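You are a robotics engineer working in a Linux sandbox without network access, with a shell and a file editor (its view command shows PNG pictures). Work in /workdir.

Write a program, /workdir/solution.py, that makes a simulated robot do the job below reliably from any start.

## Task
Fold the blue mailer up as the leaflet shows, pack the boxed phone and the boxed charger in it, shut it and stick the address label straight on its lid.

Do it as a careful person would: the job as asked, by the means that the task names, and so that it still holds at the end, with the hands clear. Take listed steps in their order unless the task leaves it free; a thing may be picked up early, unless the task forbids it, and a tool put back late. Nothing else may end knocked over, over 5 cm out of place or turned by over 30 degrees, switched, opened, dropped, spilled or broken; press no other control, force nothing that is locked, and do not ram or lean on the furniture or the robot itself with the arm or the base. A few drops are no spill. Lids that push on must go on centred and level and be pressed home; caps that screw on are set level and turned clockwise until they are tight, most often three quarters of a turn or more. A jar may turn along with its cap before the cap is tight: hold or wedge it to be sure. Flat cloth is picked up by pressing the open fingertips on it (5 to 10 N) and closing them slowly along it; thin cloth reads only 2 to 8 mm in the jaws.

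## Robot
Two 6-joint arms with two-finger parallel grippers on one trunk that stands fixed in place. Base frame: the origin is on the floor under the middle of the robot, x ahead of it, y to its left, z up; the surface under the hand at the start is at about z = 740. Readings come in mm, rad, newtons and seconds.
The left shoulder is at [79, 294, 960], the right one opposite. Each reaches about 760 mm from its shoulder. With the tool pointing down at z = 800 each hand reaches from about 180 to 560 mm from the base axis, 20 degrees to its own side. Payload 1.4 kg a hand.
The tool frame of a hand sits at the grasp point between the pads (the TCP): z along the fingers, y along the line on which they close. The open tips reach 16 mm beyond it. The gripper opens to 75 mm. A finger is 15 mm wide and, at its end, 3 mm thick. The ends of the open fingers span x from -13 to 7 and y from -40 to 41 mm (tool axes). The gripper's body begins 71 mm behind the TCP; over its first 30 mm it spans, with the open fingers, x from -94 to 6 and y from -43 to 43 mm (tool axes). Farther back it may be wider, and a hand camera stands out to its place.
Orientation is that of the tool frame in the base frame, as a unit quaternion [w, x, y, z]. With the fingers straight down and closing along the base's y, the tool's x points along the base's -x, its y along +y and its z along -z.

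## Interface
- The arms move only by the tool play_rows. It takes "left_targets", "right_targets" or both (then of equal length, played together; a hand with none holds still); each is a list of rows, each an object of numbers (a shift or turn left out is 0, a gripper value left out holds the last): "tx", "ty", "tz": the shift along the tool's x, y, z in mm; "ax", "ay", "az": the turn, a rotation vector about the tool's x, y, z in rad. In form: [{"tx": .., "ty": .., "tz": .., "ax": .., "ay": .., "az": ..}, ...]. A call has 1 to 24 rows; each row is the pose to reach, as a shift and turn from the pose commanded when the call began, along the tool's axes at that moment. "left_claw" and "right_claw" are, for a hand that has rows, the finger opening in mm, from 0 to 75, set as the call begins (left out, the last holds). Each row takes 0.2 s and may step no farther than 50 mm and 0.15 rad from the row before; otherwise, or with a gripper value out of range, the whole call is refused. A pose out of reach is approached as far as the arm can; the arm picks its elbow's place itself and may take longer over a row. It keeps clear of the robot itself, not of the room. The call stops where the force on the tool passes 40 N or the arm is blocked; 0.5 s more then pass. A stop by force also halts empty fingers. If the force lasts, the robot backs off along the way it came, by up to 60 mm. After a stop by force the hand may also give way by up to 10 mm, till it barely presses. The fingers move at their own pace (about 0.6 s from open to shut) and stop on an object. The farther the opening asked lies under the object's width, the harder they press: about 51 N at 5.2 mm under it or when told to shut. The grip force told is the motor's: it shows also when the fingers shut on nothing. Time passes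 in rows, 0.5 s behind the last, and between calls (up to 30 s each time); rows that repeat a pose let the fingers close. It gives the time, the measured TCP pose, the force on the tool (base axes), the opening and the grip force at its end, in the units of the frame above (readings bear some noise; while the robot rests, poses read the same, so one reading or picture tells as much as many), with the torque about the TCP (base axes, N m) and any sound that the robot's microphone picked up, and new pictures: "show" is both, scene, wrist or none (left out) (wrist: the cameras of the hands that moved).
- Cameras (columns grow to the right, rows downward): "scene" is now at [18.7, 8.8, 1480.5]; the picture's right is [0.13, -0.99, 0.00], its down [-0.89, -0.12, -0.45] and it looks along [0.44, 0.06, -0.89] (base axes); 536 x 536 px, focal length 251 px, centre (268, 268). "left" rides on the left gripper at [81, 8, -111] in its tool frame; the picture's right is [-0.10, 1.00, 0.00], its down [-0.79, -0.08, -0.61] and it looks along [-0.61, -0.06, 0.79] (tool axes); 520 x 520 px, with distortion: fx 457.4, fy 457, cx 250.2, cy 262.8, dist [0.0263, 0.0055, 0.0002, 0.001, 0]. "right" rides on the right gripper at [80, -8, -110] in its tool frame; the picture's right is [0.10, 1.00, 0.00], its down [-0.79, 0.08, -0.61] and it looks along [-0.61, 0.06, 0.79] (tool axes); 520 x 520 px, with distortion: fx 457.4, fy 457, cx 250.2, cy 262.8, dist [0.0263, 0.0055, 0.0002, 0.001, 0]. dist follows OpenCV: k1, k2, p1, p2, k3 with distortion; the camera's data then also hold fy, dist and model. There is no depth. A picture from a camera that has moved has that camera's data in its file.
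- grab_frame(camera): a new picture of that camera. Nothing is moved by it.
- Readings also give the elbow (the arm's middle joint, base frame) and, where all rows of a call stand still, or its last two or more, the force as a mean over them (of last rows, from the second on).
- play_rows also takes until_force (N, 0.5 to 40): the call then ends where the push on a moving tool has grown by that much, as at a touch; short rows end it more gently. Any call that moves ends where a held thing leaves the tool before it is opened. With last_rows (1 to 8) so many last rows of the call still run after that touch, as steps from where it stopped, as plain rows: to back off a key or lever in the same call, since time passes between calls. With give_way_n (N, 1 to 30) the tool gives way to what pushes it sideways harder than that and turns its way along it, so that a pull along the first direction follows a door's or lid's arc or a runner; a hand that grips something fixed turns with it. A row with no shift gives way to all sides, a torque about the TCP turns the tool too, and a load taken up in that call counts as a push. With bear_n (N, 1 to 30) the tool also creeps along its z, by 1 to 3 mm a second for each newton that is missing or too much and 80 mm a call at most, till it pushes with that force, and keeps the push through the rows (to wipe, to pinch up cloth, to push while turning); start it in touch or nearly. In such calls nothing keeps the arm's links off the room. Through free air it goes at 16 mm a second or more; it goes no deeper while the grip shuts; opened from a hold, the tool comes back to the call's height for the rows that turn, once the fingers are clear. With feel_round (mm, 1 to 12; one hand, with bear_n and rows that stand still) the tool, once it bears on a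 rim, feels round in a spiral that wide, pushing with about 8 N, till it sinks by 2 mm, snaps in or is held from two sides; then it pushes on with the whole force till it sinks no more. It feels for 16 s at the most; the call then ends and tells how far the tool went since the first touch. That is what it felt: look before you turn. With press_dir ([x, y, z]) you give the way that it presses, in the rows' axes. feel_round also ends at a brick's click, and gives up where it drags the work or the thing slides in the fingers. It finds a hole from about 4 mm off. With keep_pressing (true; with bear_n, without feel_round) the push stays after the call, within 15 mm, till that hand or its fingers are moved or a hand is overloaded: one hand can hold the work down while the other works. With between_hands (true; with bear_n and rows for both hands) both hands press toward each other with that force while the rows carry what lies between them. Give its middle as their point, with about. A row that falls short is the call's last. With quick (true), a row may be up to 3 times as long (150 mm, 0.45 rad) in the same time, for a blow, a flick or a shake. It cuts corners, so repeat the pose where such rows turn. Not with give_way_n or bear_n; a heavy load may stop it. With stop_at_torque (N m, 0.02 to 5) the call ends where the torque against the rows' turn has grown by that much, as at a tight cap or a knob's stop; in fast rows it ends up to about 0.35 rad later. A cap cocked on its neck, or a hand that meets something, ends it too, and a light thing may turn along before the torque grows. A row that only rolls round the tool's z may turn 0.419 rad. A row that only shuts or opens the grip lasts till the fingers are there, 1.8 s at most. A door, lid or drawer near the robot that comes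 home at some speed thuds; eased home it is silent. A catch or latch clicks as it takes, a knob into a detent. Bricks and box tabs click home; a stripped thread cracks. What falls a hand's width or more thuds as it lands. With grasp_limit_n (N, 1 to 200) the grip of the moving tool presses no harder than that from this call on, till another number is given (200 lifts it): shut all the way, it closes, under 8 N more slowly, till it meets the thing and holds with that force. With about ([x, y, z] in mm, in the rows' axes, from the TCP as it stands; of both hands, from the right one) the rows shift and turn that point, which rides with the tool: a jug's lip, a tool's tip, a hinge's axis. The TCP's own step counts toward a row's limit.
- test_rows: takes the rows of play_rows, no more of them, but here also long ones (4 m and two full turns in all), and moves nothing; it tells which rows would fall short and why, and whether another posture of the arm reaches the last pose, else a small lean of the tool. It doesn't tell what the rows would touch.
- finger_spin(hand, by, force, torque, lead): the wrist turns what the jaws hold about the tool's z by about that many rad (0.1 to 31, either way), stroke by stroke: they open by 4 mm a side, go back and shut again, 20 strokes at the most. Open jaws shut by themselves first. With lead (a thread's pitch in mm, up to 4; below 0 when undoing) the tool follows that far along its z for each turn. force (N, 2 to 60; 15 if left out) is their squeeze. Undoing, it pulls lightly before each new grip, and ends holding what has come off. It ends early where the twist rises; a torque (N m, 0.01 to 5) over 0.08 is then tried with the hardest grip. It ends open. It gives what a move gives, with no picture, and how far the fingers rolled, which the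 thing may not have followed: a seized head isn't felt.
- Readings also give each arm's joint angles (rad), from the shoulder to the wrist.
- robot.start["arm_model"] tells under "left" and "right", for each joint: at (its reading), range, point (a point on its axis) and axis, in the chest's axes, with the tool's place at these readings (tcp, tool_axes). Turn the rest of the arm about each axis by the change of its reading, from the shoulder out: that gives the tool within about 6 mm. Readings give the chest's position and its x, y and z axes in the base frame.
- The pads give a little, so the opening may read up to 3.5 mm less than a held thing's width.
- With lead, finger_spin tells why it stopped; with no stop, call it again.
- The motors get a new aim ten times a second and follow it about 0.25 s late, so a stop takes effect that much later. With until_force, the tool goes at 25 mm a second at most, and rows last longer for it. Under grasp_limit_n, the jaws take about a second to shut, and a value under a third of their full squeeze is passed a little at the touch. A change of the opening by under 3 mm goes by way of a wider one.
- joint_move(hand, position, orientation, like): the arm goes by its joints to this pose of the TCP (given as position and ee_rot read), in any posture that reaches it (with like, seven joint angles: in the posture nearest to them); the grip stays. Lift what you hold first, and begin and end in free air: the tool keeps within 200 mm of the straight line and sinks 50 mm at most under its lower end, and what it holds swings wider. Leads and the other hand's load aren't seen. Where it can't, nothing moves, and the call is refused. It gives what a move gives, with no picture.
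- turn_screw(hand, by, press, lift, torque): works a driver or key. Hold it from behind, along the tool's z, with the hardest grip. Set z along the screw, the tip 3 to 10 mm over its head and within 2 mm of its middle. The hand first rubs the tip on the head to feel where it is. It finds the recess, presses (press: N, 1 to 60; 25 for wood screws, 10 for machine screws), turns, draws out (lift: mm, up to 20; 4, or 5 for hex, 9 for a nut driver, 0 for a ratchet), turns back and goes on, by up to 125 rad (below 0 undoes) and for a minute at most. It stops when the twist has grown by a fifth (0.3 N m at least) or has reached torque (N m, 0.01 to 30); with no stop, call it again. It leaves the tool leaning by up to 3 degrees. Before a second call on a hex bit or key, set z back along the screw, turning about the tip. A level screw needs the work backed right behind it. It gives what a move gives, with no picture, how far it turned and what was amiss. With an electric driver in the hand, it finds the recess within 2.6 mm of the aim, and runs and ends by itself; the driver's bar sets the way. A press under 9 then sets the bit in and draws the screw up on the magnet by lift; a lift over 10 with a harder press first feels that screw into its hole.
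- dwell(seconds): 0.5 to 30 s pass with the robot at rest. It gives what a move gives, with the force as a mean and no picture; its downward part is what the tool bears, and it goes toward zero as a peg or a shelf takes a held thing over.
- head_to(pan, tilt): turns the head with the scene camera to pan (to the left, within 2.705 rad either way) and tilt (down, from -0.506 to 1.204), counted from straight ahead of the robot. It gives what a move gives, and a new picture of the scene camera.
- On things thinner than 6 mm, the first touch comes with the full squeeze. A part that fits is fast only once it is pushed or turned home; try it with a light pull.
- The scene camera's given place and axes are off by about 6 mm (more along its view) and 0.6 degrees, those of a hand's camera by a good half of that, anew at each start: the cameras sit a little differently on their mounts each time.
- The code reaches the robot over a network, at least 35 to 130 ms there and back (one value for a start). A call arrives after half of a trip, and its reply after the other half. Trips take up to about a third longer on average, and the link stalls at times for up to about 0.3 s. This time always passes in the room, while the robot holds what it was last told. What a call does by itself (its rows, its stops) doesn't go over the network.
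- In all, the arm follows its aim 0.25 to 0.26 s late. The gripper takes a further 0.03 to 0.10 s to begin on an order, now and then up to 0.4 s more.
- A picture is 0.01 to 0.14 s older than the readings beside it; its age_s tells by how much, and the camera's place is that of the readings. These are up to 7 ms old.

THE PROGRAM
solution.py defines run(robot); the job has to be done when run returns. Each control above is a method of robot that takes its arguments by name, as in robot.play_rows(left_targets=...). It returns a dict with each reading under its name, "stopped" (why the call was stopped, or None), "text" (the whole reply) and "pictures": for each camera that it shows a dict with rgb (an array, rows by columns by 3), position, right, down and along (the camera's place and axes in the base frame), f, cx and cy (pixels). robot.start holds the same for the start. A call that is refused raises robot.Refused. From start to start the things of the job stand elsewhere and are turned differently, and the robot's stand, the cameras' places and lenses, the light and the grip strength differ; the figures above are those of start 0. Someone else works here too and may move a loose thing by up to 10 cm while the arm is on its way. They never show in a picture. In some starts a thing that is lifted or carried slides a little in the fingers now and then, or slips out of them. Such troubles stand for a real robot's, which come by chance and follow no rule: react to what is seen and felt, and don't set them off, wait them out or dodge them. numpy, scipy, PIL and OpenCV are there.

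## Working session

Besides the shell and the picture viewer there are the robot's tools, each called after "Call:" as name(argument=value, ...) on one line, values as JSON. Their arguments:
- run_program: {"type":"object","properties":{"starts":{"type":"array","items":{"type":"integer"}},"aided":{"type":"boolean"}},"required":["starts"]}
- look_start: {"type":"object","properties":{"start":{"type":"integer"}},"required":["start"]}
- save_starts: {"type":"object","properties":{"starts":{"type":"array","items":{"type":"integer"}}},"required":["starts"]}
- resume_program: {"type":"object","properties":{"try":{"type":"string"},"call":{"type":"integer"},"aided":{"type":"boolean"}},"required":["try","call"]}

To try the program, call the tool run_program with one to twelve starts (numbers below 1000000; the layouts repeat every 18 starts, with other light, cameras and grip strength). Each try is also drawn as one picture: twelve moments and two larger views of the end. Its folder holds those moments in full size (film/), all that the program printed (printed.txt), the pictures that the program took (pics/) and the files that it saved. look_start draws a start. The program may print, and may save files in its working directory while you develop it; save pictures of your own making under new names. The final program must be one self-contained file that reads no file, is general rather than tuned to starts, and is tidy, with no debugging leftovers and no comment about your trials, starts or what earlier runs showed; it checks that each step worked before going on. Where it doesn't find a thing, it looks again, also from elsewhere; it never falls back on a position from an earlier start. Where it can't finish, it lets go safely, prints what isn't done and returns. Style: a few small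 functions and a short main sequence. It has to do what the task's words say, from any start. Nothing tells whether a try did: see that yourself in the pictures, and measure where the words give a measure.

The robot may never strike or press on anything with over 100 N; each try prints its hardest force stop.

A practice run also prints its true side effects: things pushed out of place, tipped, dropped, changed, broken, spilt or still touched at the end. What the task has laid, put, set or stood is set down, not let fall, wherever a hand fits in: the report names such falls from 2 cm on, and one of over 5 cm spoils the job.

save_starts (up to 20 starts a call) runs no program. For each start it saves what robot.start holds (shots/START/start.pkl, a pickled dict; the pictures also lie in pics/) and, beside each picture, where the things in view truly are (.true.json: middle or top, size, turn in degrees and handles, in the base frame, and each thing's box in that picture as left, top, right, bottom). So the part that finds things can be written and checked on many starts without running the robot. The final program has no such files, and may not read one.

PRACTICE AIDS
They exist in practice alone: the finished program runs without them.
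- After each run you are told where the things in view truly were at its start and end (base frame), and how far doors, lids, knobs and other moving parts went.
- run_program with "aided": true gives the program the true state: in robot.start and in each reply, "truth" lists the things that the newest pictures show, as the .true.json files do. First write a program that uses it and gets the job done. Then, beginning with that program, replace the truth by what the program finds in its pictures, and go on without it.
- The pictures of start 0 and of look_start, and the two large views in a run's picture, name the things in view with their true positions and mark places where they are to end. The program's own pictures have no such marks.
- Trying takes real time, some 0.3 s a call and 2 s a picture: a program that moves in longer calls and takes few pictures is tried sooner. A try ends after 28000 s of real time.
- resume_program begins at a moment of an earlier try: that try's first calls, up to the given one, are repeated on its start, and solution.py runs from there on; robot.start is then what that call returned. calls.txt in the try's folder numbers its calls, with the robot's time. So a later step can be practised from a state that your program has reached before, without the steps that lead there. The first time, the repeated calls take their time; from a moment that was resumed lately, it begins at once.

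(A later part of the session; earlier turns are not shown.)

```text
truly, at the end (base frame, mm): blue mailer middle [373.0, 34.0, 741.0], turned -91.0 degrees; address label middle [377.0, 11.0, 804.0], turned -90.0 degrees; blue mailer left wall top middle [374.0, 124.0, 805.0], turned to 86.6 degrees (shut 90.0, open 0.0); blue mailer left front ear middle [341.0, 124.0, 774.0], turned to 89.5 degrees (shut 90.0, open 0.0); blue mailer left outer wall middle [374.0, 127.0, 773.0], turned to 89.6 degrees (shut 90.0, open 0.0); blue mailer left lid wing middle [375.0, 116.0, 779.0], turned to 89.1 degrees (shut 90.0, open 0.0); blue mailer left inner wall middle [374.0, 120.0, 774.0], turned to 92.7 degrees (shut 90.0, open 0.0); blue mailer right wall top middle [372.0, -57.0, 805.0], turned to 86.5 degrees (shut 90.0, open 0.0); blue mailer right front ear middle [339.0, -56.0, 774.0], turned to 89.4 degrees (shut 90.0, open 0.0); blue mailer lid middle [373.0, 34.0, 802.0], turned to 91.4 degrees (shut 90.0, open 0.0); blue mailer right outer wall middle [372.0, -60.0, 773.0], turned to 89.6 degrees (shut 90.0, open 0.0); blue mailer front wall middle [318.0, 34.0, 772.0], turned to 83.1 degrees (shut 90.0, open 0.0); blue mailer tuck flap middle [324.0, 34.0, 772.0], turned to 88.0 degrees (shut 90.0, open 0.0); blue mailer right lid wing middle [373.0, -49.0, 779.0], turned to 89.1 degrees (shut 90.0, open 0.0); blue mailer right inner wall middle [372.0, -53.0, 774.0], turned to 92.8 degrees (shut 90.0, open 0.0); label feeder middle [456.0, 510.0, 777.0], turned -69.0 degrees
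truly, parts that move: blue mailer left front ear turns from 90 (shut) to 0 (open) degrees: -0 at the start, -22.9 to 172 on the way, 89.5 at the end; blue mailer right front ear turns from 90 (shut) to 0 (open) degrees: -0 at the start, -22.9 to 172 on the way, 89.4 at the end; blue mailer left outer wall turns from 90 (shut) to 0 (open) degrees: 0 at the start, 0 to 91 on the way, 89.6 at the end; blue mailer left wall top turns from 90 (shut) to 0 (open) degrees: 0 at the start, -0.8 to 92.7 on the way, 86.6 at the end; blue mailer left inner wall turns from 90 (shut) to 0 (open) degrees: 0 at the start, -0.1 to 110.9 on the way, 92.7 at the end; blue mailer front wall turns from 90 (shut) to 0 (open) degrees: 0 at the start, 0 to 147.5 on the way, 83.1 at the end; blue mailer left back ear turns from 90 (shut) to 0 (open) degrees: 0 at the start, -32.5 to 172 on the way, 89.5 at the end; blue mailer right outer wall turns from 90 (shut) to 0 (open) degrees: -0 at the start, -0.8 to 91.9 on the way, 89.6 at the end
END 822 M[373 34 -0.6] lfe=90 rfe=89 lo=90 lt=87 li=93 F=83 lbe=90 ro=90 rt=86 ri=93 B=91 rbe=90 lw=89 Lid=91 Tk=88 rw=89

start 81: the program ran to its end; ended at 1491 s after 799 calls; force stops 1, the hardest at 40 N; side effects: none; picture: runs/098_start81/film.png
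truly, at the start (base frame, mm): blue mailer middle [317.0, 37.0, 741.0], turned -120.0 degrees; boxed phone middle [257.0, -281.0, 749.0], turned -20.0 degrees; blue mailer inside top [320.0, 35.0, 743.0], turned -120.0 degrees; boxed charger middle [465.0, -353.0, 750.0], turned 142.0 degrees; address label middle [405.0, 331.0, 815.0], turned -70.0 degrees; blue mailer right back ear middle [330.0, -101.0, 741.0], turned to 0.0 degrees (shut 90.0, open 0.0); blue mailer right wall top middle [236.0, -101.0, 741.0], turned to -0.0 degrees (shut 90.0, open 0.0); blue mailer front wall middle [245.0, 79.0, 741.0], turned to 0.0 degrees (shut 90.0, open 0.0); blue mailer left front ear middle [303.0, 176.0, 741.0], turned to -0.0 degrees (shut 90.0, open 0.0); blue mailer right outer wall middle [254.0, -71.0, 741.0], turned to -0.0 degrees (shut 90.0, open 0.0); blue mailer right inner wall middle [219.0, -130.0, 741.0], turned to -0.0 degrees (shut 90.0, open 0.0); blue mailer left outer wall middle [379.0, 145.0, 741.0], turned to -0.0 degrees (shut 90.0, open 0.0); blue mailer right lid wing middle [406.0, -136.0, 741.0], turned to 0.0 degrees (shut 90.0, open 0.0); blue mailer left wall top middle [397.0, 175.0, 741.0], turned to -0.0 degrees (shut 90.0, open 0.0); blue mailer left back ear middle [444.0, 93.0, 741.0], turned to 0.0 degrees (shut 90.0, open 0.0); blue mailer back wall middle [388.0, -5.0, 741.0], turned to -0.0 degrees (shut 90.0, open 0.0)
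truly, at the end (base frame, mm): blue mailer middle [369.0, 18.0, 741.0], turned -91.0 degrees; address label middle [379.0, 5.0, 804.0], turned -93.0 degrees; blue mailer left wall top middle [370.0, 108.0, 805.0], turned to 88.6 degrees (shut 90.0, open 0.0); label feeder middle [446.0, 346.0, 777.0], turned -70.0 degrees; blue mailer left front ear middle [338.0, 109.0, 774.0], turned to 89.6 degrees (shut 90.0, open 0.0); blue mailer left outer wall middle [370.0, 112.0, 773.0], turned to 89.6 degrees (shut 90.0, open 0.0); blue mailer left lid wing middle [372.0, 101.0, 779.0], turned to 89.1 degrees (shut 90.0, open 0.0); blue mailer left inner wall middle [370.0, 105.0, 774.0], turned to 90.7 degrees (shut 90.0, open 0.0); blue mailer right wall top middle [367.0, -72.0, 805.0], turned to 87.4 degrees (shut 90.0, open 0.0); blue mailer right front ear middle [334.0, -71.0, 774.0], turned to 89.4 degrees (shut 90.0, open 0.0); blue mailer right outer wall middle [367.0, -75.0, 773.0], turned to 89.6 degrees (shut 90.0, open 0.0); blue mailer right lid wing middle [368.0, -64.0, 779.0], turned to 89.1 degrees (shut 90.0, open 0.0); blue mailer right inner wall middle [367.0, -68.0, 774.0], turned to 91.9 degrees (shut 90.0, open 0.0); blue mailer lid middle [369.0, 18.0, 802.0], turned to 91.4 degrees (shut 90.0, open 0.0); blue mailer front wall middle [313.0, 19.0, 773.0], turned to 83.4 degrees (shut 90.0, open 0.0); blue mailer tuck flap middle [320.0, 19.0, 772.0], turned to 88.0 degrees (shut 90.0, open 0.0)
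truly, parts that move: blue mailer right back ear turns from 90 (shut) to 0 (open) degrees: 0 at the start, -27.8 to 172 on the way, 89.5 at the end; blue mailer right wall top turns from 90 (shut) to 0 (open) degrees: -0 at the start, -1.6 to 89.5 on the way, 87.4 at the end; blue mailer front wall turns from 90 (shut) to 0 (open) degrees: 0 at the start, 0 to 149 on the way, 83.4 at the end; blue mailer left front ear turns from 90 (shut) to 0 (open) degrees: -0 at the start, -26.7 to 172 on the way, 89.6 at the end; blue mailer right outer wall turns from 90 (shut) to 0 (open) degrees: -0 at the start, -0.6 to 92 on the way, 89.6 at the end; blue mailer right inner wall turns from 90 (shut) to 0 (open) degrees: -0 at the start, -0.1 to 112.3 on the way, 91.9 at the end; blue mailer left outer wall turns from 90 (shut) to 0 (open) degrees: -0 at the start, -0.1 to 92 on the way, 89.6 at the end; blue mailer right lid wing turns from 90 (shut) to 0 (open) degrees: 0 at the start, 0 to 172 on the way, 89.1 at the end
END 799 M[369 18 -0.9] rbe=90 rt=87 F=83 lfe=90 ro=90 ri=92 lo=90 rw=89 lt=89 lbe=90 B=91 rfe=89 Lid=91 Tk=88 li=91 lw=89

start 83: the program ran to its end; ended at 1335 s after 717 calls; force stops 2, the hardest at 40 N; side effects: none; picture: runs/098_start83/film.png
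truly, at the start (base frame, mm): blue mailer middle [371.0, 120.0, 741.0], turned -117.0 degrees; boxed phone middle [282.0, -300.0, 749.0], turned 60.0 degrees; blue mailer inside top [374.0, 118.0, 743.0], turned -117.0 degrees; boxed charger middle [437.0, -247.0, 750.0], turned 45.0 degrees; address label middle [394.0, 444.0, 815.0], turned -105.0 degrees; blue mailer right inner wall middle [282.0, -52.0, 741.0], turned to -0.0 degrees (shut 90.0, open 0.0); blue mailer right wall top middle [297.0, -22.0, 741.0], turned to -0.0 degrees (shut 90.0, open 0.0); blue mailer left front ear middle [350.0, 257.0, 741.0], turned to -0.0 degrees (shut 90.0, open 0.0); blue mailer front wall middle [297.0, 158.0, 741.0], turned to 0.0 degrees (shut 90.0, open 0.0); blue mailer right outer wall middle [313.0, 9.0, 741.0], turned to -0.0 degrees (shut 90.0, open 0.0); blue mailer right back ear middle [391.0, -18.0, 741.0], turned to 0.0 degrees (shut 90.0, open 0.0); blue mailer left outer wall middle [428.0, 231.0, 741.0], turned to -0.0 degrees (shut 90.0, open 0.0); blue mailer left wall top middle [444.0, 262.0, 741.0], turned to -0.0 degrees (shut 90.0, open 0.0); blue mailer right lid wing middle [468.0, -49.0, 741.0], turned to 0.0 degrees (shut 90.0, open 0.0); blue mailer left inner wall middle [460.0, 292.0, 741.0], turned to -0.0 degrees (shut 90.0, open 0.0); blue mailer left back ear middle [495.0, 182.0, 741.0], turned to 0.0 degrees (shut 90.0, open 0.0)
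truly, at the end (base frame, mm): blue mailer middle [374.0, 34.0, 741.0], turned -92.0 degrees; boxed phone middle [282.0, -300.0, 749.0], turned 60.0 degrees; blue mailer inside top [378.0, 34.0, 743.0], turned -92.0 degrees; boxed charger middle [436.0, -279.0, 750.0], turned 44.0 degrees; address label middle [394.0, 444.0, 815.0], turned -105.0 degrees; blue mailer right lid wing middle [435.0, -73.0, 854.0], turned to 7.6 degrees (shut 90.0, open 0.0); blue mailer left lid wing middle [443.0, 137.0, 854.0], turned to 7.0 degrees (shut 90.0, open 0.0); blue mailer left wall top middle [379.0, 167.0, 794.0], turned to 41.6 degrees (shut 90.0, open 0.0); blue mailer left inner wall middle [378.0, 137.0, 805.0], turned to 72.4 degrees (shut 90.0, open 0.0); blue mailer tuck flap middle [454.0, 31.0, 930.0], turned to -1.3 degrees (shut 90.0, open 0.0); blue mailer right back ear middle [404.0, -57.0, 774.0], turned to 88.9 degrees (shut 90.0, open 0.0); blue mailer left outer wall middle [379.0, 147.0, 766.0], turned to 51.2 degrees (shut 90.0, open 0.0); blue mailer left back ear middle [411.0, 123.0, 774.0], turned to 89.1 degrees (shut 90.0, open 0.0); blue mailer lid middle [442.0, 32.0, 853.0], turned to -0.4 degrees (shut 90.0, open 0.0); blue mailer right front ear middle [338.0, -55.0, 775.0], turned to 88.3 degrees (shut 90.0, open 0.0); blue mailer left front ear middle [344.0, 127.0, 775.0], turned to 87.2 degrees (shut 90.0, open 0.0)
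truly, parts that move: blue mailer right inner wall turns from 90 (shut) to 0 (open) degrees: -0 at the start, -0 to 0.6 on the way, 0 at the end; blue mailer right wall top turns from 90 (shut) to 0 (open) degrees: -0 at the start, -0.6 to 0.1 on the way, -0.2 at the end; blue mailer left front ear turns from 90 (shut) to 0 (open) degrees: -0 at the start, -21.6 to 172 on the way, 87.2 at the end; blue mailer front wall turns from 90 (shut) to 0 (open) degrees: 0 at the start, 0 to 146.9 on the way, 81.4 at the end; blue mailer right outer wall turns from 90 (shut) to 0 (open) degrees: -0 at the start, -0.7 to 1.2 on the way, 0.4 at the end; blue mailer right back ear turns from 90 (shut) to 0 (open) degrees: 0 at the start, -26.5 to 172 on the way, 88.9 at the end; blue mailer left outer wall turns from 90 (shut) to 0 (open) degrees: -0 at the start, -0 to 92 on the way, 51.2 at the end; blue mailer left wall top turns from 90 (shut) to 0 (open) degrees: -0 at the start, -1.6 to 73.1 on the way, 41.6 at the end
fold the left wall FAILED Trouble('it does not work') 717 M[374 34 -2.0] lfe=87 F=81 rbe=89 lo=51 lt=42 rw=8 li=72 lbe=89 rfe=88 B=82 lw=7

start 86: the program ran to its end; ended at 1505 s after 814 calls; force stops 3, the hardest at 40 N; side effects: none; picture: runs/098_start86/film.png
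truly, at the start (base frame, mm): blue mailer middle [403.0, 11.0, 741.0], turned -111.0 degrees; boxed phone middle [408.0, -277.0, 749.0], turned -83.0 degrees; blue mailer inside top [407.0, 10.0, 743.0], turned -111.0 degrees; boxed charger middle [563.0, -248.0, 750.0], turned -2.0 degrees; address label middle [356.0, 364.0, 815.0], turned -72.0 degrees; blue mailer right inner wall middle [333.0, -169.0, 741.0], turned to -0.0 degrees (shut 90.0, open 0.0); blue mailer right wall top middle [345.0, -138.0, 741.0], turned to -0.0 degrees (shut 90.0, open 0.0); blue mailer right outer wall middle [358.0, -105.0, 741.0], turned to -0.0 degrees (shut 90.0, open 0.0); label feeder middle [397.0, 378.0, 777.0], turned -72.0 degrees; blue mailer right front ear middle [286.0, -64.0, 741.0], turned to -0.0 degrees (shut 90.0, open 0.0); blue mailer right back ear middle [438.0, -123.0, 741.0], turned to 0.0 degrees (shut 90.0, open 0.0); blue mailer front wall middle [326.0, 41.0, 741.0], turned to 0.0 degrees (shut 90.0, open 0.0); blue mailer right lid wing middle [518.0, -147.0, 741.0], turned to 0.0 degrees (shut 90.0, open 0.0); blue mailer back wall middle [481.0, -19.0, 741.0], turned to -0.0 degrees (shut 90.0, open 0.0); blue mailer lid middle [556.0, -49.0, 741.0], turned to -0.0 degrees (shut 90.0, open 0.0); blue mailer left front ear middle [368.0, 146.0, 741.0], turned to -0.0 degrees (shut 90.0, open 0.0)
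truly, at the end (base frame, mm): blue mailer middle [373.0, 13.0, 741.0], turned -87.0 degrees; address label middle [372.0, -9.0, 804.0], turned -86.0 degrees; label feeder middle [397.0, 377.0, 777.0], turned -72.0 degrees; blue mailer left wall top middle [367.0, 103.0, 804.0], turned to 90.7 degrees (shut 90.0, open 0.0); blue mailer left front ear middle [335.0, 101.0, 774.0], turned to 89.4 degrees (shut 90.0, open 0.0); blue mailer right wall top middle [378.0, -77.0, 805.0], turned to 85.4 degrees (shut 90.0, open 0.0); blue mailer left outer wall middle [367.0, 106.0, 773.0], turned to 89.6 degrees (shut 90.0, open 0.0); blue mailer left lid wing middle [369.0, 95.0, 779.0], turned to 89.1 degrees (shut 90.0, open 0.0); blue mailer left inner wall middle [368.0, 99.0, 774.0], turned to 88.6 degrees (shut 90.0, open 0.0); blue mailer right front ear middle [346.0, -79.0, 774.0], turned to 89.4 degrees (shut 90.0, open 0.0); blue mailer right outer wall middle [379.0, -80.0, 773.0], turned to 89.6 degrees (shut 90.0, open 0.0); blue mailer right lid wing middle [379.0, -69.0, 779.0], turned to 89.1 degrees (shut 90.0, open 0.0); blue mailer right inner wall middle [378.0, -73.0, 774.0], turned to 93.9 degrees (shut 90.0, open 0.0); blue mailer lid middle [373.0, 13.0, 802.0], turned to 91.4 degrees (shut 90.0, open 0.0); blue mailer front wall middle [318.0, 10.0, 773.0], turned to 84.0 degrees (shut 90.0, open 0.0); blue mailer tuck flap middle [324.0, 10.0, 772.0], turned to 88.0 degrees (shut 90.0, open 0.0)
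truly, parts that move: blue mailer right inner wall turns from 90 (shut) to 0 (open) degrees: -0 at the start, -0.1 to 111.7 on the way, 93.9 at the end; blue mailer right wall top turns from 90 (shut) to 0 (open) degrees: -0 at the start, -0.5 to 91.1 on the way, 85.4 at the end; blue mailer right outer wall turns from 90 (shut) to 0 (open) degrees: -0 at the start, -0.8 to 91.9 on the way, 89.6 at the end; blue mailer right front ear turns from 90 (shut) to 0 (open) degrees: -0 at the start, -27.5 to 172 on the way, 89.4 at the end; blue mailer right back ear turns from 90 (shut) to 0 (open) degrees: 0 at the start, -30.8 to 172 on the way, 89.5 at the end; blue mailer front wall turns from 90 (shut) to 0 (open) degrees: 0 at the start, 0 to 149.1 on the way, 84 at the end; blue mailer right lid wing turns from 90 (shut) to 0 (open) degrees: 0 at the start, 0 to 172 on the way, 89.1 at the end; blue mailer back wall turns from 90 (shut) to 0 (open) degrees: -0 at the start, -1.3 to 149.3 on the way, 91.2 at the end
END 814 M[373 13 3.7] ri=94 rt=85 ro=90 rfe=89 rbe=90 F=84 rw=89 B=91 Lid=91 lfe=89 li=89 lt=91 lo=90 lbe=90 lw=89 Tk=88

start 87: the program ran to its end; ended at 27 s after 18 calls; force stops 0; side effects: none; picture: runs/098_start87/film.png
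truly, at the start (base frame, mm): blue mailer middle [295.0, 89.0, 741.0], turned -53.0 degrees; boxed phone middle [254.0, -272.0, 749.0], turned 104.0 degrees; blue mailer inside top [299.0, 92.0, 743.0], turned -53.0 degrees; boxed charger middle [449.0, -210.0, 750.0], turned -104.0 degrees; address label middle [293.0, 396.0, 815.0], turned -57.0 degrees; blue mailer back wall middle [362.0, 139.0, 741.0], turned to -0.0 degrees (shut 90.0, open 0.0); blue mailer lid middle [427.0, 188.0, 741.0], turned to -0.0 degrees (shut 90.0, open 0.0); blue mailer left back ear middle [293.0, 228.0, 741.0], turned to 0.0 degrees (shut 90.0, open 0.0); blue mailer left lid wing middle [364.0, 272.0, 741.0], turned to 0.0 degrees (shut 90.0, open 0.0); blue mailer right front ear middle [298.0, -50.0, 741.0], turned to -0.0 degrees (shut 90.0, open 0.0); blue mailer right back ear middle [428.0, 48.0, 741.0], turned to 0.0 degrees (shut 90.0, open 0.0); blue mailer left outer wall middle [220.0, 189.0, 741.0], turned to -0.0 degrees (shut 90.0, open 0.0); blue mailer right lid wing middle [490.0, 104.0, 741.0], turned to 0.0 degrees (shut 90.0, open 0.0); blue mailer tuck flap middle [489.0, 234.0, 741.0], turned to -0.0 degrees (shut 90.0, open 0.0); blue mailer right outer wall middle [370.0, -11.0, 741.0], turned to -0.0 degrees (shut 90.0, open 0.0); blue mailer front wall middle [229.0, 40.0, 741.0], turned to 0.0 degrees (shut 90.0, open 0.0)
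truly, at the end (base frame, mm): blue mailer middle [295.0, 89.0, 741.0], turned -53.0 degrees; boxed phone middle [254.0, -272.0, 749.0], turned 104.0 degrees; blue mailer inside top [299.0, 92.0, 743.0], turned -53.0 degrees; boxed charger middle [449.0, -210.0, 750.0], turned -104.0 degrees; blue mailer left outer wall middle [220.0, 189.0, 741.0], turned to -0.0 degrees (shut 90.0, open 0.0); blue mailer left wall top middle [200.0, 217.0, 741.0], turned to -0.0 degrees (shut 90.0, open 0.0); blue mailer left back ear middle [293.0, 228.0, 741.0], turned to 0.0 degrees (shut 90.0, open 0.0); blue mailer left inner wall middle [179.0, 244.0, 741.0], turned to -0.0 degrees (shut 90.0, open 0.0); blue mailer back wall middle [362.0, 139.0, 741.0], turned to -0.0 degrees (shut 90.0, open 0.0); blue mailer front wall middle [229.0, 40.0, 741.0], turned to 0.0 degrees (shut 90.0, open 0.0); blue mailer lid middle [427.0, 188.0, 741.0], turned to -0.0 degrees (shut 90.0, open 0.0); blue mailer right back ear middle [428.0, 48.0, 741.0], turned to 0.0 degrees (shut 90.0, open 0.0); blue mailer right outer wall middle [370.0, -11.0, 741.0], turned to -0.0 degrees (shut 90.0, open 0.0); blue mailer right front ear middle [298.0, -50.0, 741.0], turned to -0.0 degrees (shut 90.0, open 0.0); label feeder middle [329.0, 419.0, 777.0], turned -57.0 degrees; blue mailer tuck flap middle [489.0, 234.0, 741.0], turned to -0.0 degrees (shut 90.0, open 0.0)
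truly, parts that move: blue mailer back wall turns from 90 (shut) to 0 (open) degrees: -0 at the start, -0 to -0 on the way, -0 at the end; blue mailer lid turns from 90 (shut) to 0 (open) degrees: -0 at the start, -0 to -0 on the way, -0 at the end; blue mailer left back ear turns from 90 (shut) to 0 (open) degrees: 0 at the start, 0 to 0 on the way, 0 at the end; blue mailer left lid wing turns from 90 (shut) to 0 (open) degrees: 0 at the start, 0 to 0 on the way, 0 at the end; blue mailer right front ear turns from 90 (shut) to 0 (open) degrees: -0 at the start, -0 to -0 on the way, -0 at the end; blue mailer right back ear turns from 90 (shut) to 0 (open) degrees: 0 at the start, 0 to 0 on the way, 0 at the end; blue mailer left outer wall turns from 90 (shut) to 0 (open) degrees: -0 at the start, -0 to -0 on the way, -0 at the end; blue mailer right lid wing turns from 90 (shut) to 0 (open) degrees: 0 at the start, 0 to 0 on the way, 0 at the end
prepare FAILED Trouble('an arm could not reach') 18 M[295 89 36.9]

start 88: the program ran to its end; ended at 622 s after 325 calls; force stops 0; side effects: none; picture: runs/098_start88/film.png
truly, at the start (base frame, mm): blue mailer middle [413.0, 56.0, 741.0], turned -54.0 degrees; boxed phone middle [326.0, -315.0, 749.0], turned -23.0 degrees; blue mailer inside top [416.0, 59.0, 743.0], turned -54.0 degrees; boxed charger middle [474.0, -217.0, 750.0], turned 163.0 degrees; address label middle [451.0, 334.0, 815.0], turned -66.0 degrees; blue mailer left outer wall middle [339.0, 157.0, 741.0], turned to -0.0 degrees (shut 90.0, open 0.0); blue mailer left wall top middle [319.0, 186.0, 741.0], turned to -0.0 degrees (shut 90.0, open 0.0); blue mailer left back ear middle [413.0, 195.0, 741.0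], turned to 0.0 degrees (shut 90.0, open 0.0); blue mailer left inner wall middle [299.0, 213.0, 741.0], turned to -0.0 degrees (shut 90.0, open 0.0); blue mailer left front ear middle [281.0, 99.0, 741.0], turned to -0.0 degrees (shut 90.0, open 0.0); blue mailer back wall middle [480.0, 105.0, 741.0], turned to -0.0 degrees (shut 90.0, open 0.0); blue mailer left lid wing middle [484.0, 238.0, 741.0], turned to 0.0 degrees (shut 90.0, open 0.0); blue mailer front wall middle [346.0, 8.0, 741.0], turned to 0.0 degrees (shut 90.0, open 0.0); blue mailer lid middle [546.0, 153.0, 741.0], turned to -0.0 degrees (shut 90.0, open 0.0); label feeder middle [490.0, 352.0, 777.0], turned -66.0 degrees; blue mailer right front ear middle [413.0, -83.0, 741.0], turned to -0.0 degrees (shut 90.0, open 0.0)
truly, at the end (base frame, mm): blue mailer middle [377.0, -19.0, 742.0], turned -89.0 degrees; boxed phone middle [322.0, -374.0, 749.0], turned -23.0 degrees; blue mailer inside top [381.0, -19.0, 743.0], turned -89.0 degrees; boxed charger middle [530.0, -281.0, 750.0], turned 163.0 degrees; address label middle [451.0, 334.0, 815.0], turned -66.0 degrees; blue mailer left lid wing middle [484.0, 87.0, 837.0], turned to -0.1 degrees (shut 90.0, open 0.0); blue mailer right lid wing middle [487.0, -123.0, 837.0], turned to -0.9 degrees (shut 90.0, open 0.0); blue mailer left back ear middle [439.0, 94.0, 769.0], turned to -2.8 degrees (shut 90.0, open 0.0); blue mailer right back ear middle [442.0, -131.0, 769.0], turned to -3.7 degrees (shut 90.0, open 0.0); blue mailer left inner wall middle [374.0, 175.0, 742.0], turned to -0.1 degrees (shut 90.0, open 0.0); blue mailer right inner wall middle [379.0, -213.0, 741.0], turned to 0.2 degrees (shut 90.0, open 0.0); blue mailer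 left wall top middle [375.0, 141.0, 742.0], turned to 0.0 degrees (shut 90.0, open 0.0); blue mailer right wall top middle [379.0, -179.0, 742.0], turned to -0.2 degrees (shut 90.0, open 0.0); blue mailer left outer wall middle [375.0, 106.0, 742.0], turned to 0.2 degrees (shut 90.0, open 0.0); blue mailer right outer wall middle [378.0, -144.0, 742.0], turned to 0.0 degrees (shut 90.0, open 0.0); blue mailer tuck flap middle [536.0, -17.0, 896.0], turned to 0.5 degrees (shut 90.0, open 0.0)
truly, parts that move: blue mailer left outer wall turns from 90 (shut) to 0 (open) degrees: -0 at the start, -0 to 0.8 on the way, 0.2 at the end; blue mailer left wall top turns from 90 (shut) to 0 (open) degrees: -0 at the start, -0.2 to 0.1 on the way, 0 at the end; blue mailer left back ear turns from 90 (shut) to 0 (open) degrees: 0 at the start, -16.2 to 0 on the way, -2.8 at the end; blue mailer left inner wall turns from 90 (shut) to 0 (open) degrees: -0 at the start, -0.1 to 0.1 on the way, -0.1 at the end; blue mailer left front ear turns from 90 (shut) to 0 (open) degrees: -0 at the start, -0 to 0.1 on the way, 0 at the end; blue mailer back wall turns from 90 (shut) to 0 (open) degrees: -0 at the start, -1 to 143.2 on the way, 67.3 at the end; blue mailer left lid wing turns from 90 (shut) to 0 (open) degrees: 0 at the start, -0.1 to 0 on the way, -0.1 at the end; blue mailer front wall turns from 90 (shut) to 0 (open) degrees: 0 at the start, 0 to 45.9 on the way, 8.3 at the end
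fold the back wall FAILED Trouble('it does not work') 325 M[377 -19 1.0] lbe=-3 B=67 F=8 Lid=-18 rbe=-4

start 89: the program ran to its end; ended at 1310 s after 689 calls; force stops 4, the hardest at 40 N; side effects: none; picture: runs/098_start89/film.png
truly, at the start (base frame, mm): blue mailer middle [362.0, 111.0, 741.0], turned -106.0 degrees; boxed phone middle [363.0, -242.0, 749.0], turned -59.0 degrees; blue mailer inside top [366.0, 110.0, 743.0], turned -106.0 degrees; boxed charger middle [548.0, -146.0, 750.0], turned 154.0 degrees; address label middle [393.0, 434.0, 815.0], turned -82.0 degrees; blue mailer right inner wall middle [308.0, -75.0, 741.0], turned to -0.0 degrees (shut 90.0, open 0.0); blue mailer right wall top middle [317.0, -43.0, 741.0], turned to -0.0 degrees (shut 90.0, open 0.0); blue mailer right outer wall middle [327.0, -9.0, 741.0], turned to -0.0 degrees (shut 90.0, open 0.0); blue mailer left outer wall middle [398.0, 231.0, 741.0], turned to -0.0 degrees (shut 90.0, open 0.0); blue mailer left front ear middle [316.0, 242.0, 741.0], turned to -0.0 degrees (shut 90.0, open 0.0); blue mailer front wall middle [283.0, 134.0, 741.0], turned to 0.0 degrees (shut 90.0, open 0.0); blue mailer right back ear middle [409.0, -20.0, 741.0], turned to 0.0 degrees (shut 90.0, open 0.0); blue mailer left wall top middle [408.0, 264.0, 741.0], turned to -0.0 degrees (shut 90.0, open 0.0); blue mailer right front ear middle [252.0, 26.0, 741.0], turned to -0.0 degrees (shut 90.0, open 0.0); blue mailer left back ear middle [472.0, 196.0, 741.0], turned to 0.0 degrees (shut 90.0, open 0.0); blue mailer back wall middle [442.0, 87.0, 741.0], turned to -0.0 degrees (shut 90.0, open 0.0)
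truly, at the end (base frame, mm): blue mailer middle [373.0, 44.0, 741.0], turned -95.0 degrees; boxed phone middle [364.0, -304.0, 749.0], turned -60.0 degrees; blue mailer inside top [377.0, 44.0, 743.0], turned -95.0 degrees; boxed charger middle [485.0, -215.0, 750.0], turned 154.0 degrees; address label middle [393.0, 434.0, 815.0], turned -82.0 degrees; blue mailer right lid wing middle [426.0, -65.0, 854.0], turned to 12.0 degrees (shut 90.0, open 0.0); blue mailer left lid wing middle [445.0, 144.0, 854.0], turned to 5.6 degrees (shut 90.0, open 0.0); blue mailer left wall top middle [384.0, 176.0, 795.0], turned to 36.1 degrees (shut 90.0, open 0.0); blue mailer left inner wall middle [382.0, 147.0, 807.0], turned to 74.3 degrees (shut 90.0, open 0.0); blue mailer tuck flap middle [451.0, 38.0, 930.0], turned to -1.2 degrees (shut 90.0, open 0.0); blue mailer left outer wall middle [382.0, 157.0, 766.0], turned to 51.8 degrees (shut 90.0, open 0.0); blue mailer lid middle [439.0, 39.0, 854.0], turned to -1.1 degrees (shut 90.0, open 0.0); blue mailer right back ear middle [399.0, -49.0, 774.0], turned to 88.3 degrees (shut 90.0, open 0.0); blue mailer left back ear middle [413.0, 132.0, 774.0], turned to 88.9 degrees (shut 90.0, open 0.0); blue mailer left front ear middle [347.0, 137.0, 775.0], turned to 89.0 degrees (shut 90.0, open 0.0); blue mailer right front ear middle [332.0, -48.0, 774.0], turned to 76.9 degrees (shut 90.0, open 0.0)
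truly, parts that move: blue mailer right inner wall turns from 90 (shut) to 0 (open) degrees: -0 at the start, -0.1 to 0.6 on the way, 0 at the end; blue mailer right wall top turns from 90 (shut) to 0 (open) degrees: -0 at the start, -0.6 to 0.1 on the way, -0.2 at the end; blue mailer right outer wall turns from 90 (shut) to 0 (open) degrees: -0 at the start, -0.9 to 1.2 on the way, 0.2 at the end; blue mailer left outer wall turns from 90 (shut) to 0 (open) degrees: -0 at the start, -0 to 90.9 on the way, 51.8 at the end; blue mailer left front ear turns from 90 (shut) to 0 (open) degrees: -0 at the start, -24.8 to 172 on the way, 89 at the end; blue mailer front wall turns from 90 (shut) to 0 (open) degrees: 0 at the start, 0 to 148.4 on the way, 81.7 at the end; blue mailer right back ear turns from 90 (shut) to 0 (open) degrees: 0 at the start, -27.1 to 171.7 on the way, 88.3 at the end; blue mailer left wall top turns from 90 (shut) to 0 (open) degrees: -0 at the start, -1.3 to 63.8 on the way, 36.1 at the end
fold the left wall FAILED Trouble('it does not work') 689 M[373 44 -5.0] lo=52 lfe=89 F=82 rbe=88 lt=36 rfe=77 lbe=89 B=83 rw=12 li=74 lw=6
```

```bash
cd /workdir; ls; ls runs | tail -15; wc -l src/*
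```

```text
dev
pics
runs
shots
solution.py
src
start0
v
096_start69
096_start70
097_start61
098_start72
098_start73
098_start75
098_start76
098_start78
098_start80
098_start81
098_start83
098_start86
098_start87
098_start88
098_start89
      0 src/__pycache__
    323 src/p1_arm.py
    237 src/p2_world.py
    446 src/p3_see.py
    460 src/p4_fold.py
    208 src/p5_pack.py
    165 src/p6_main.py
   1839 total
```

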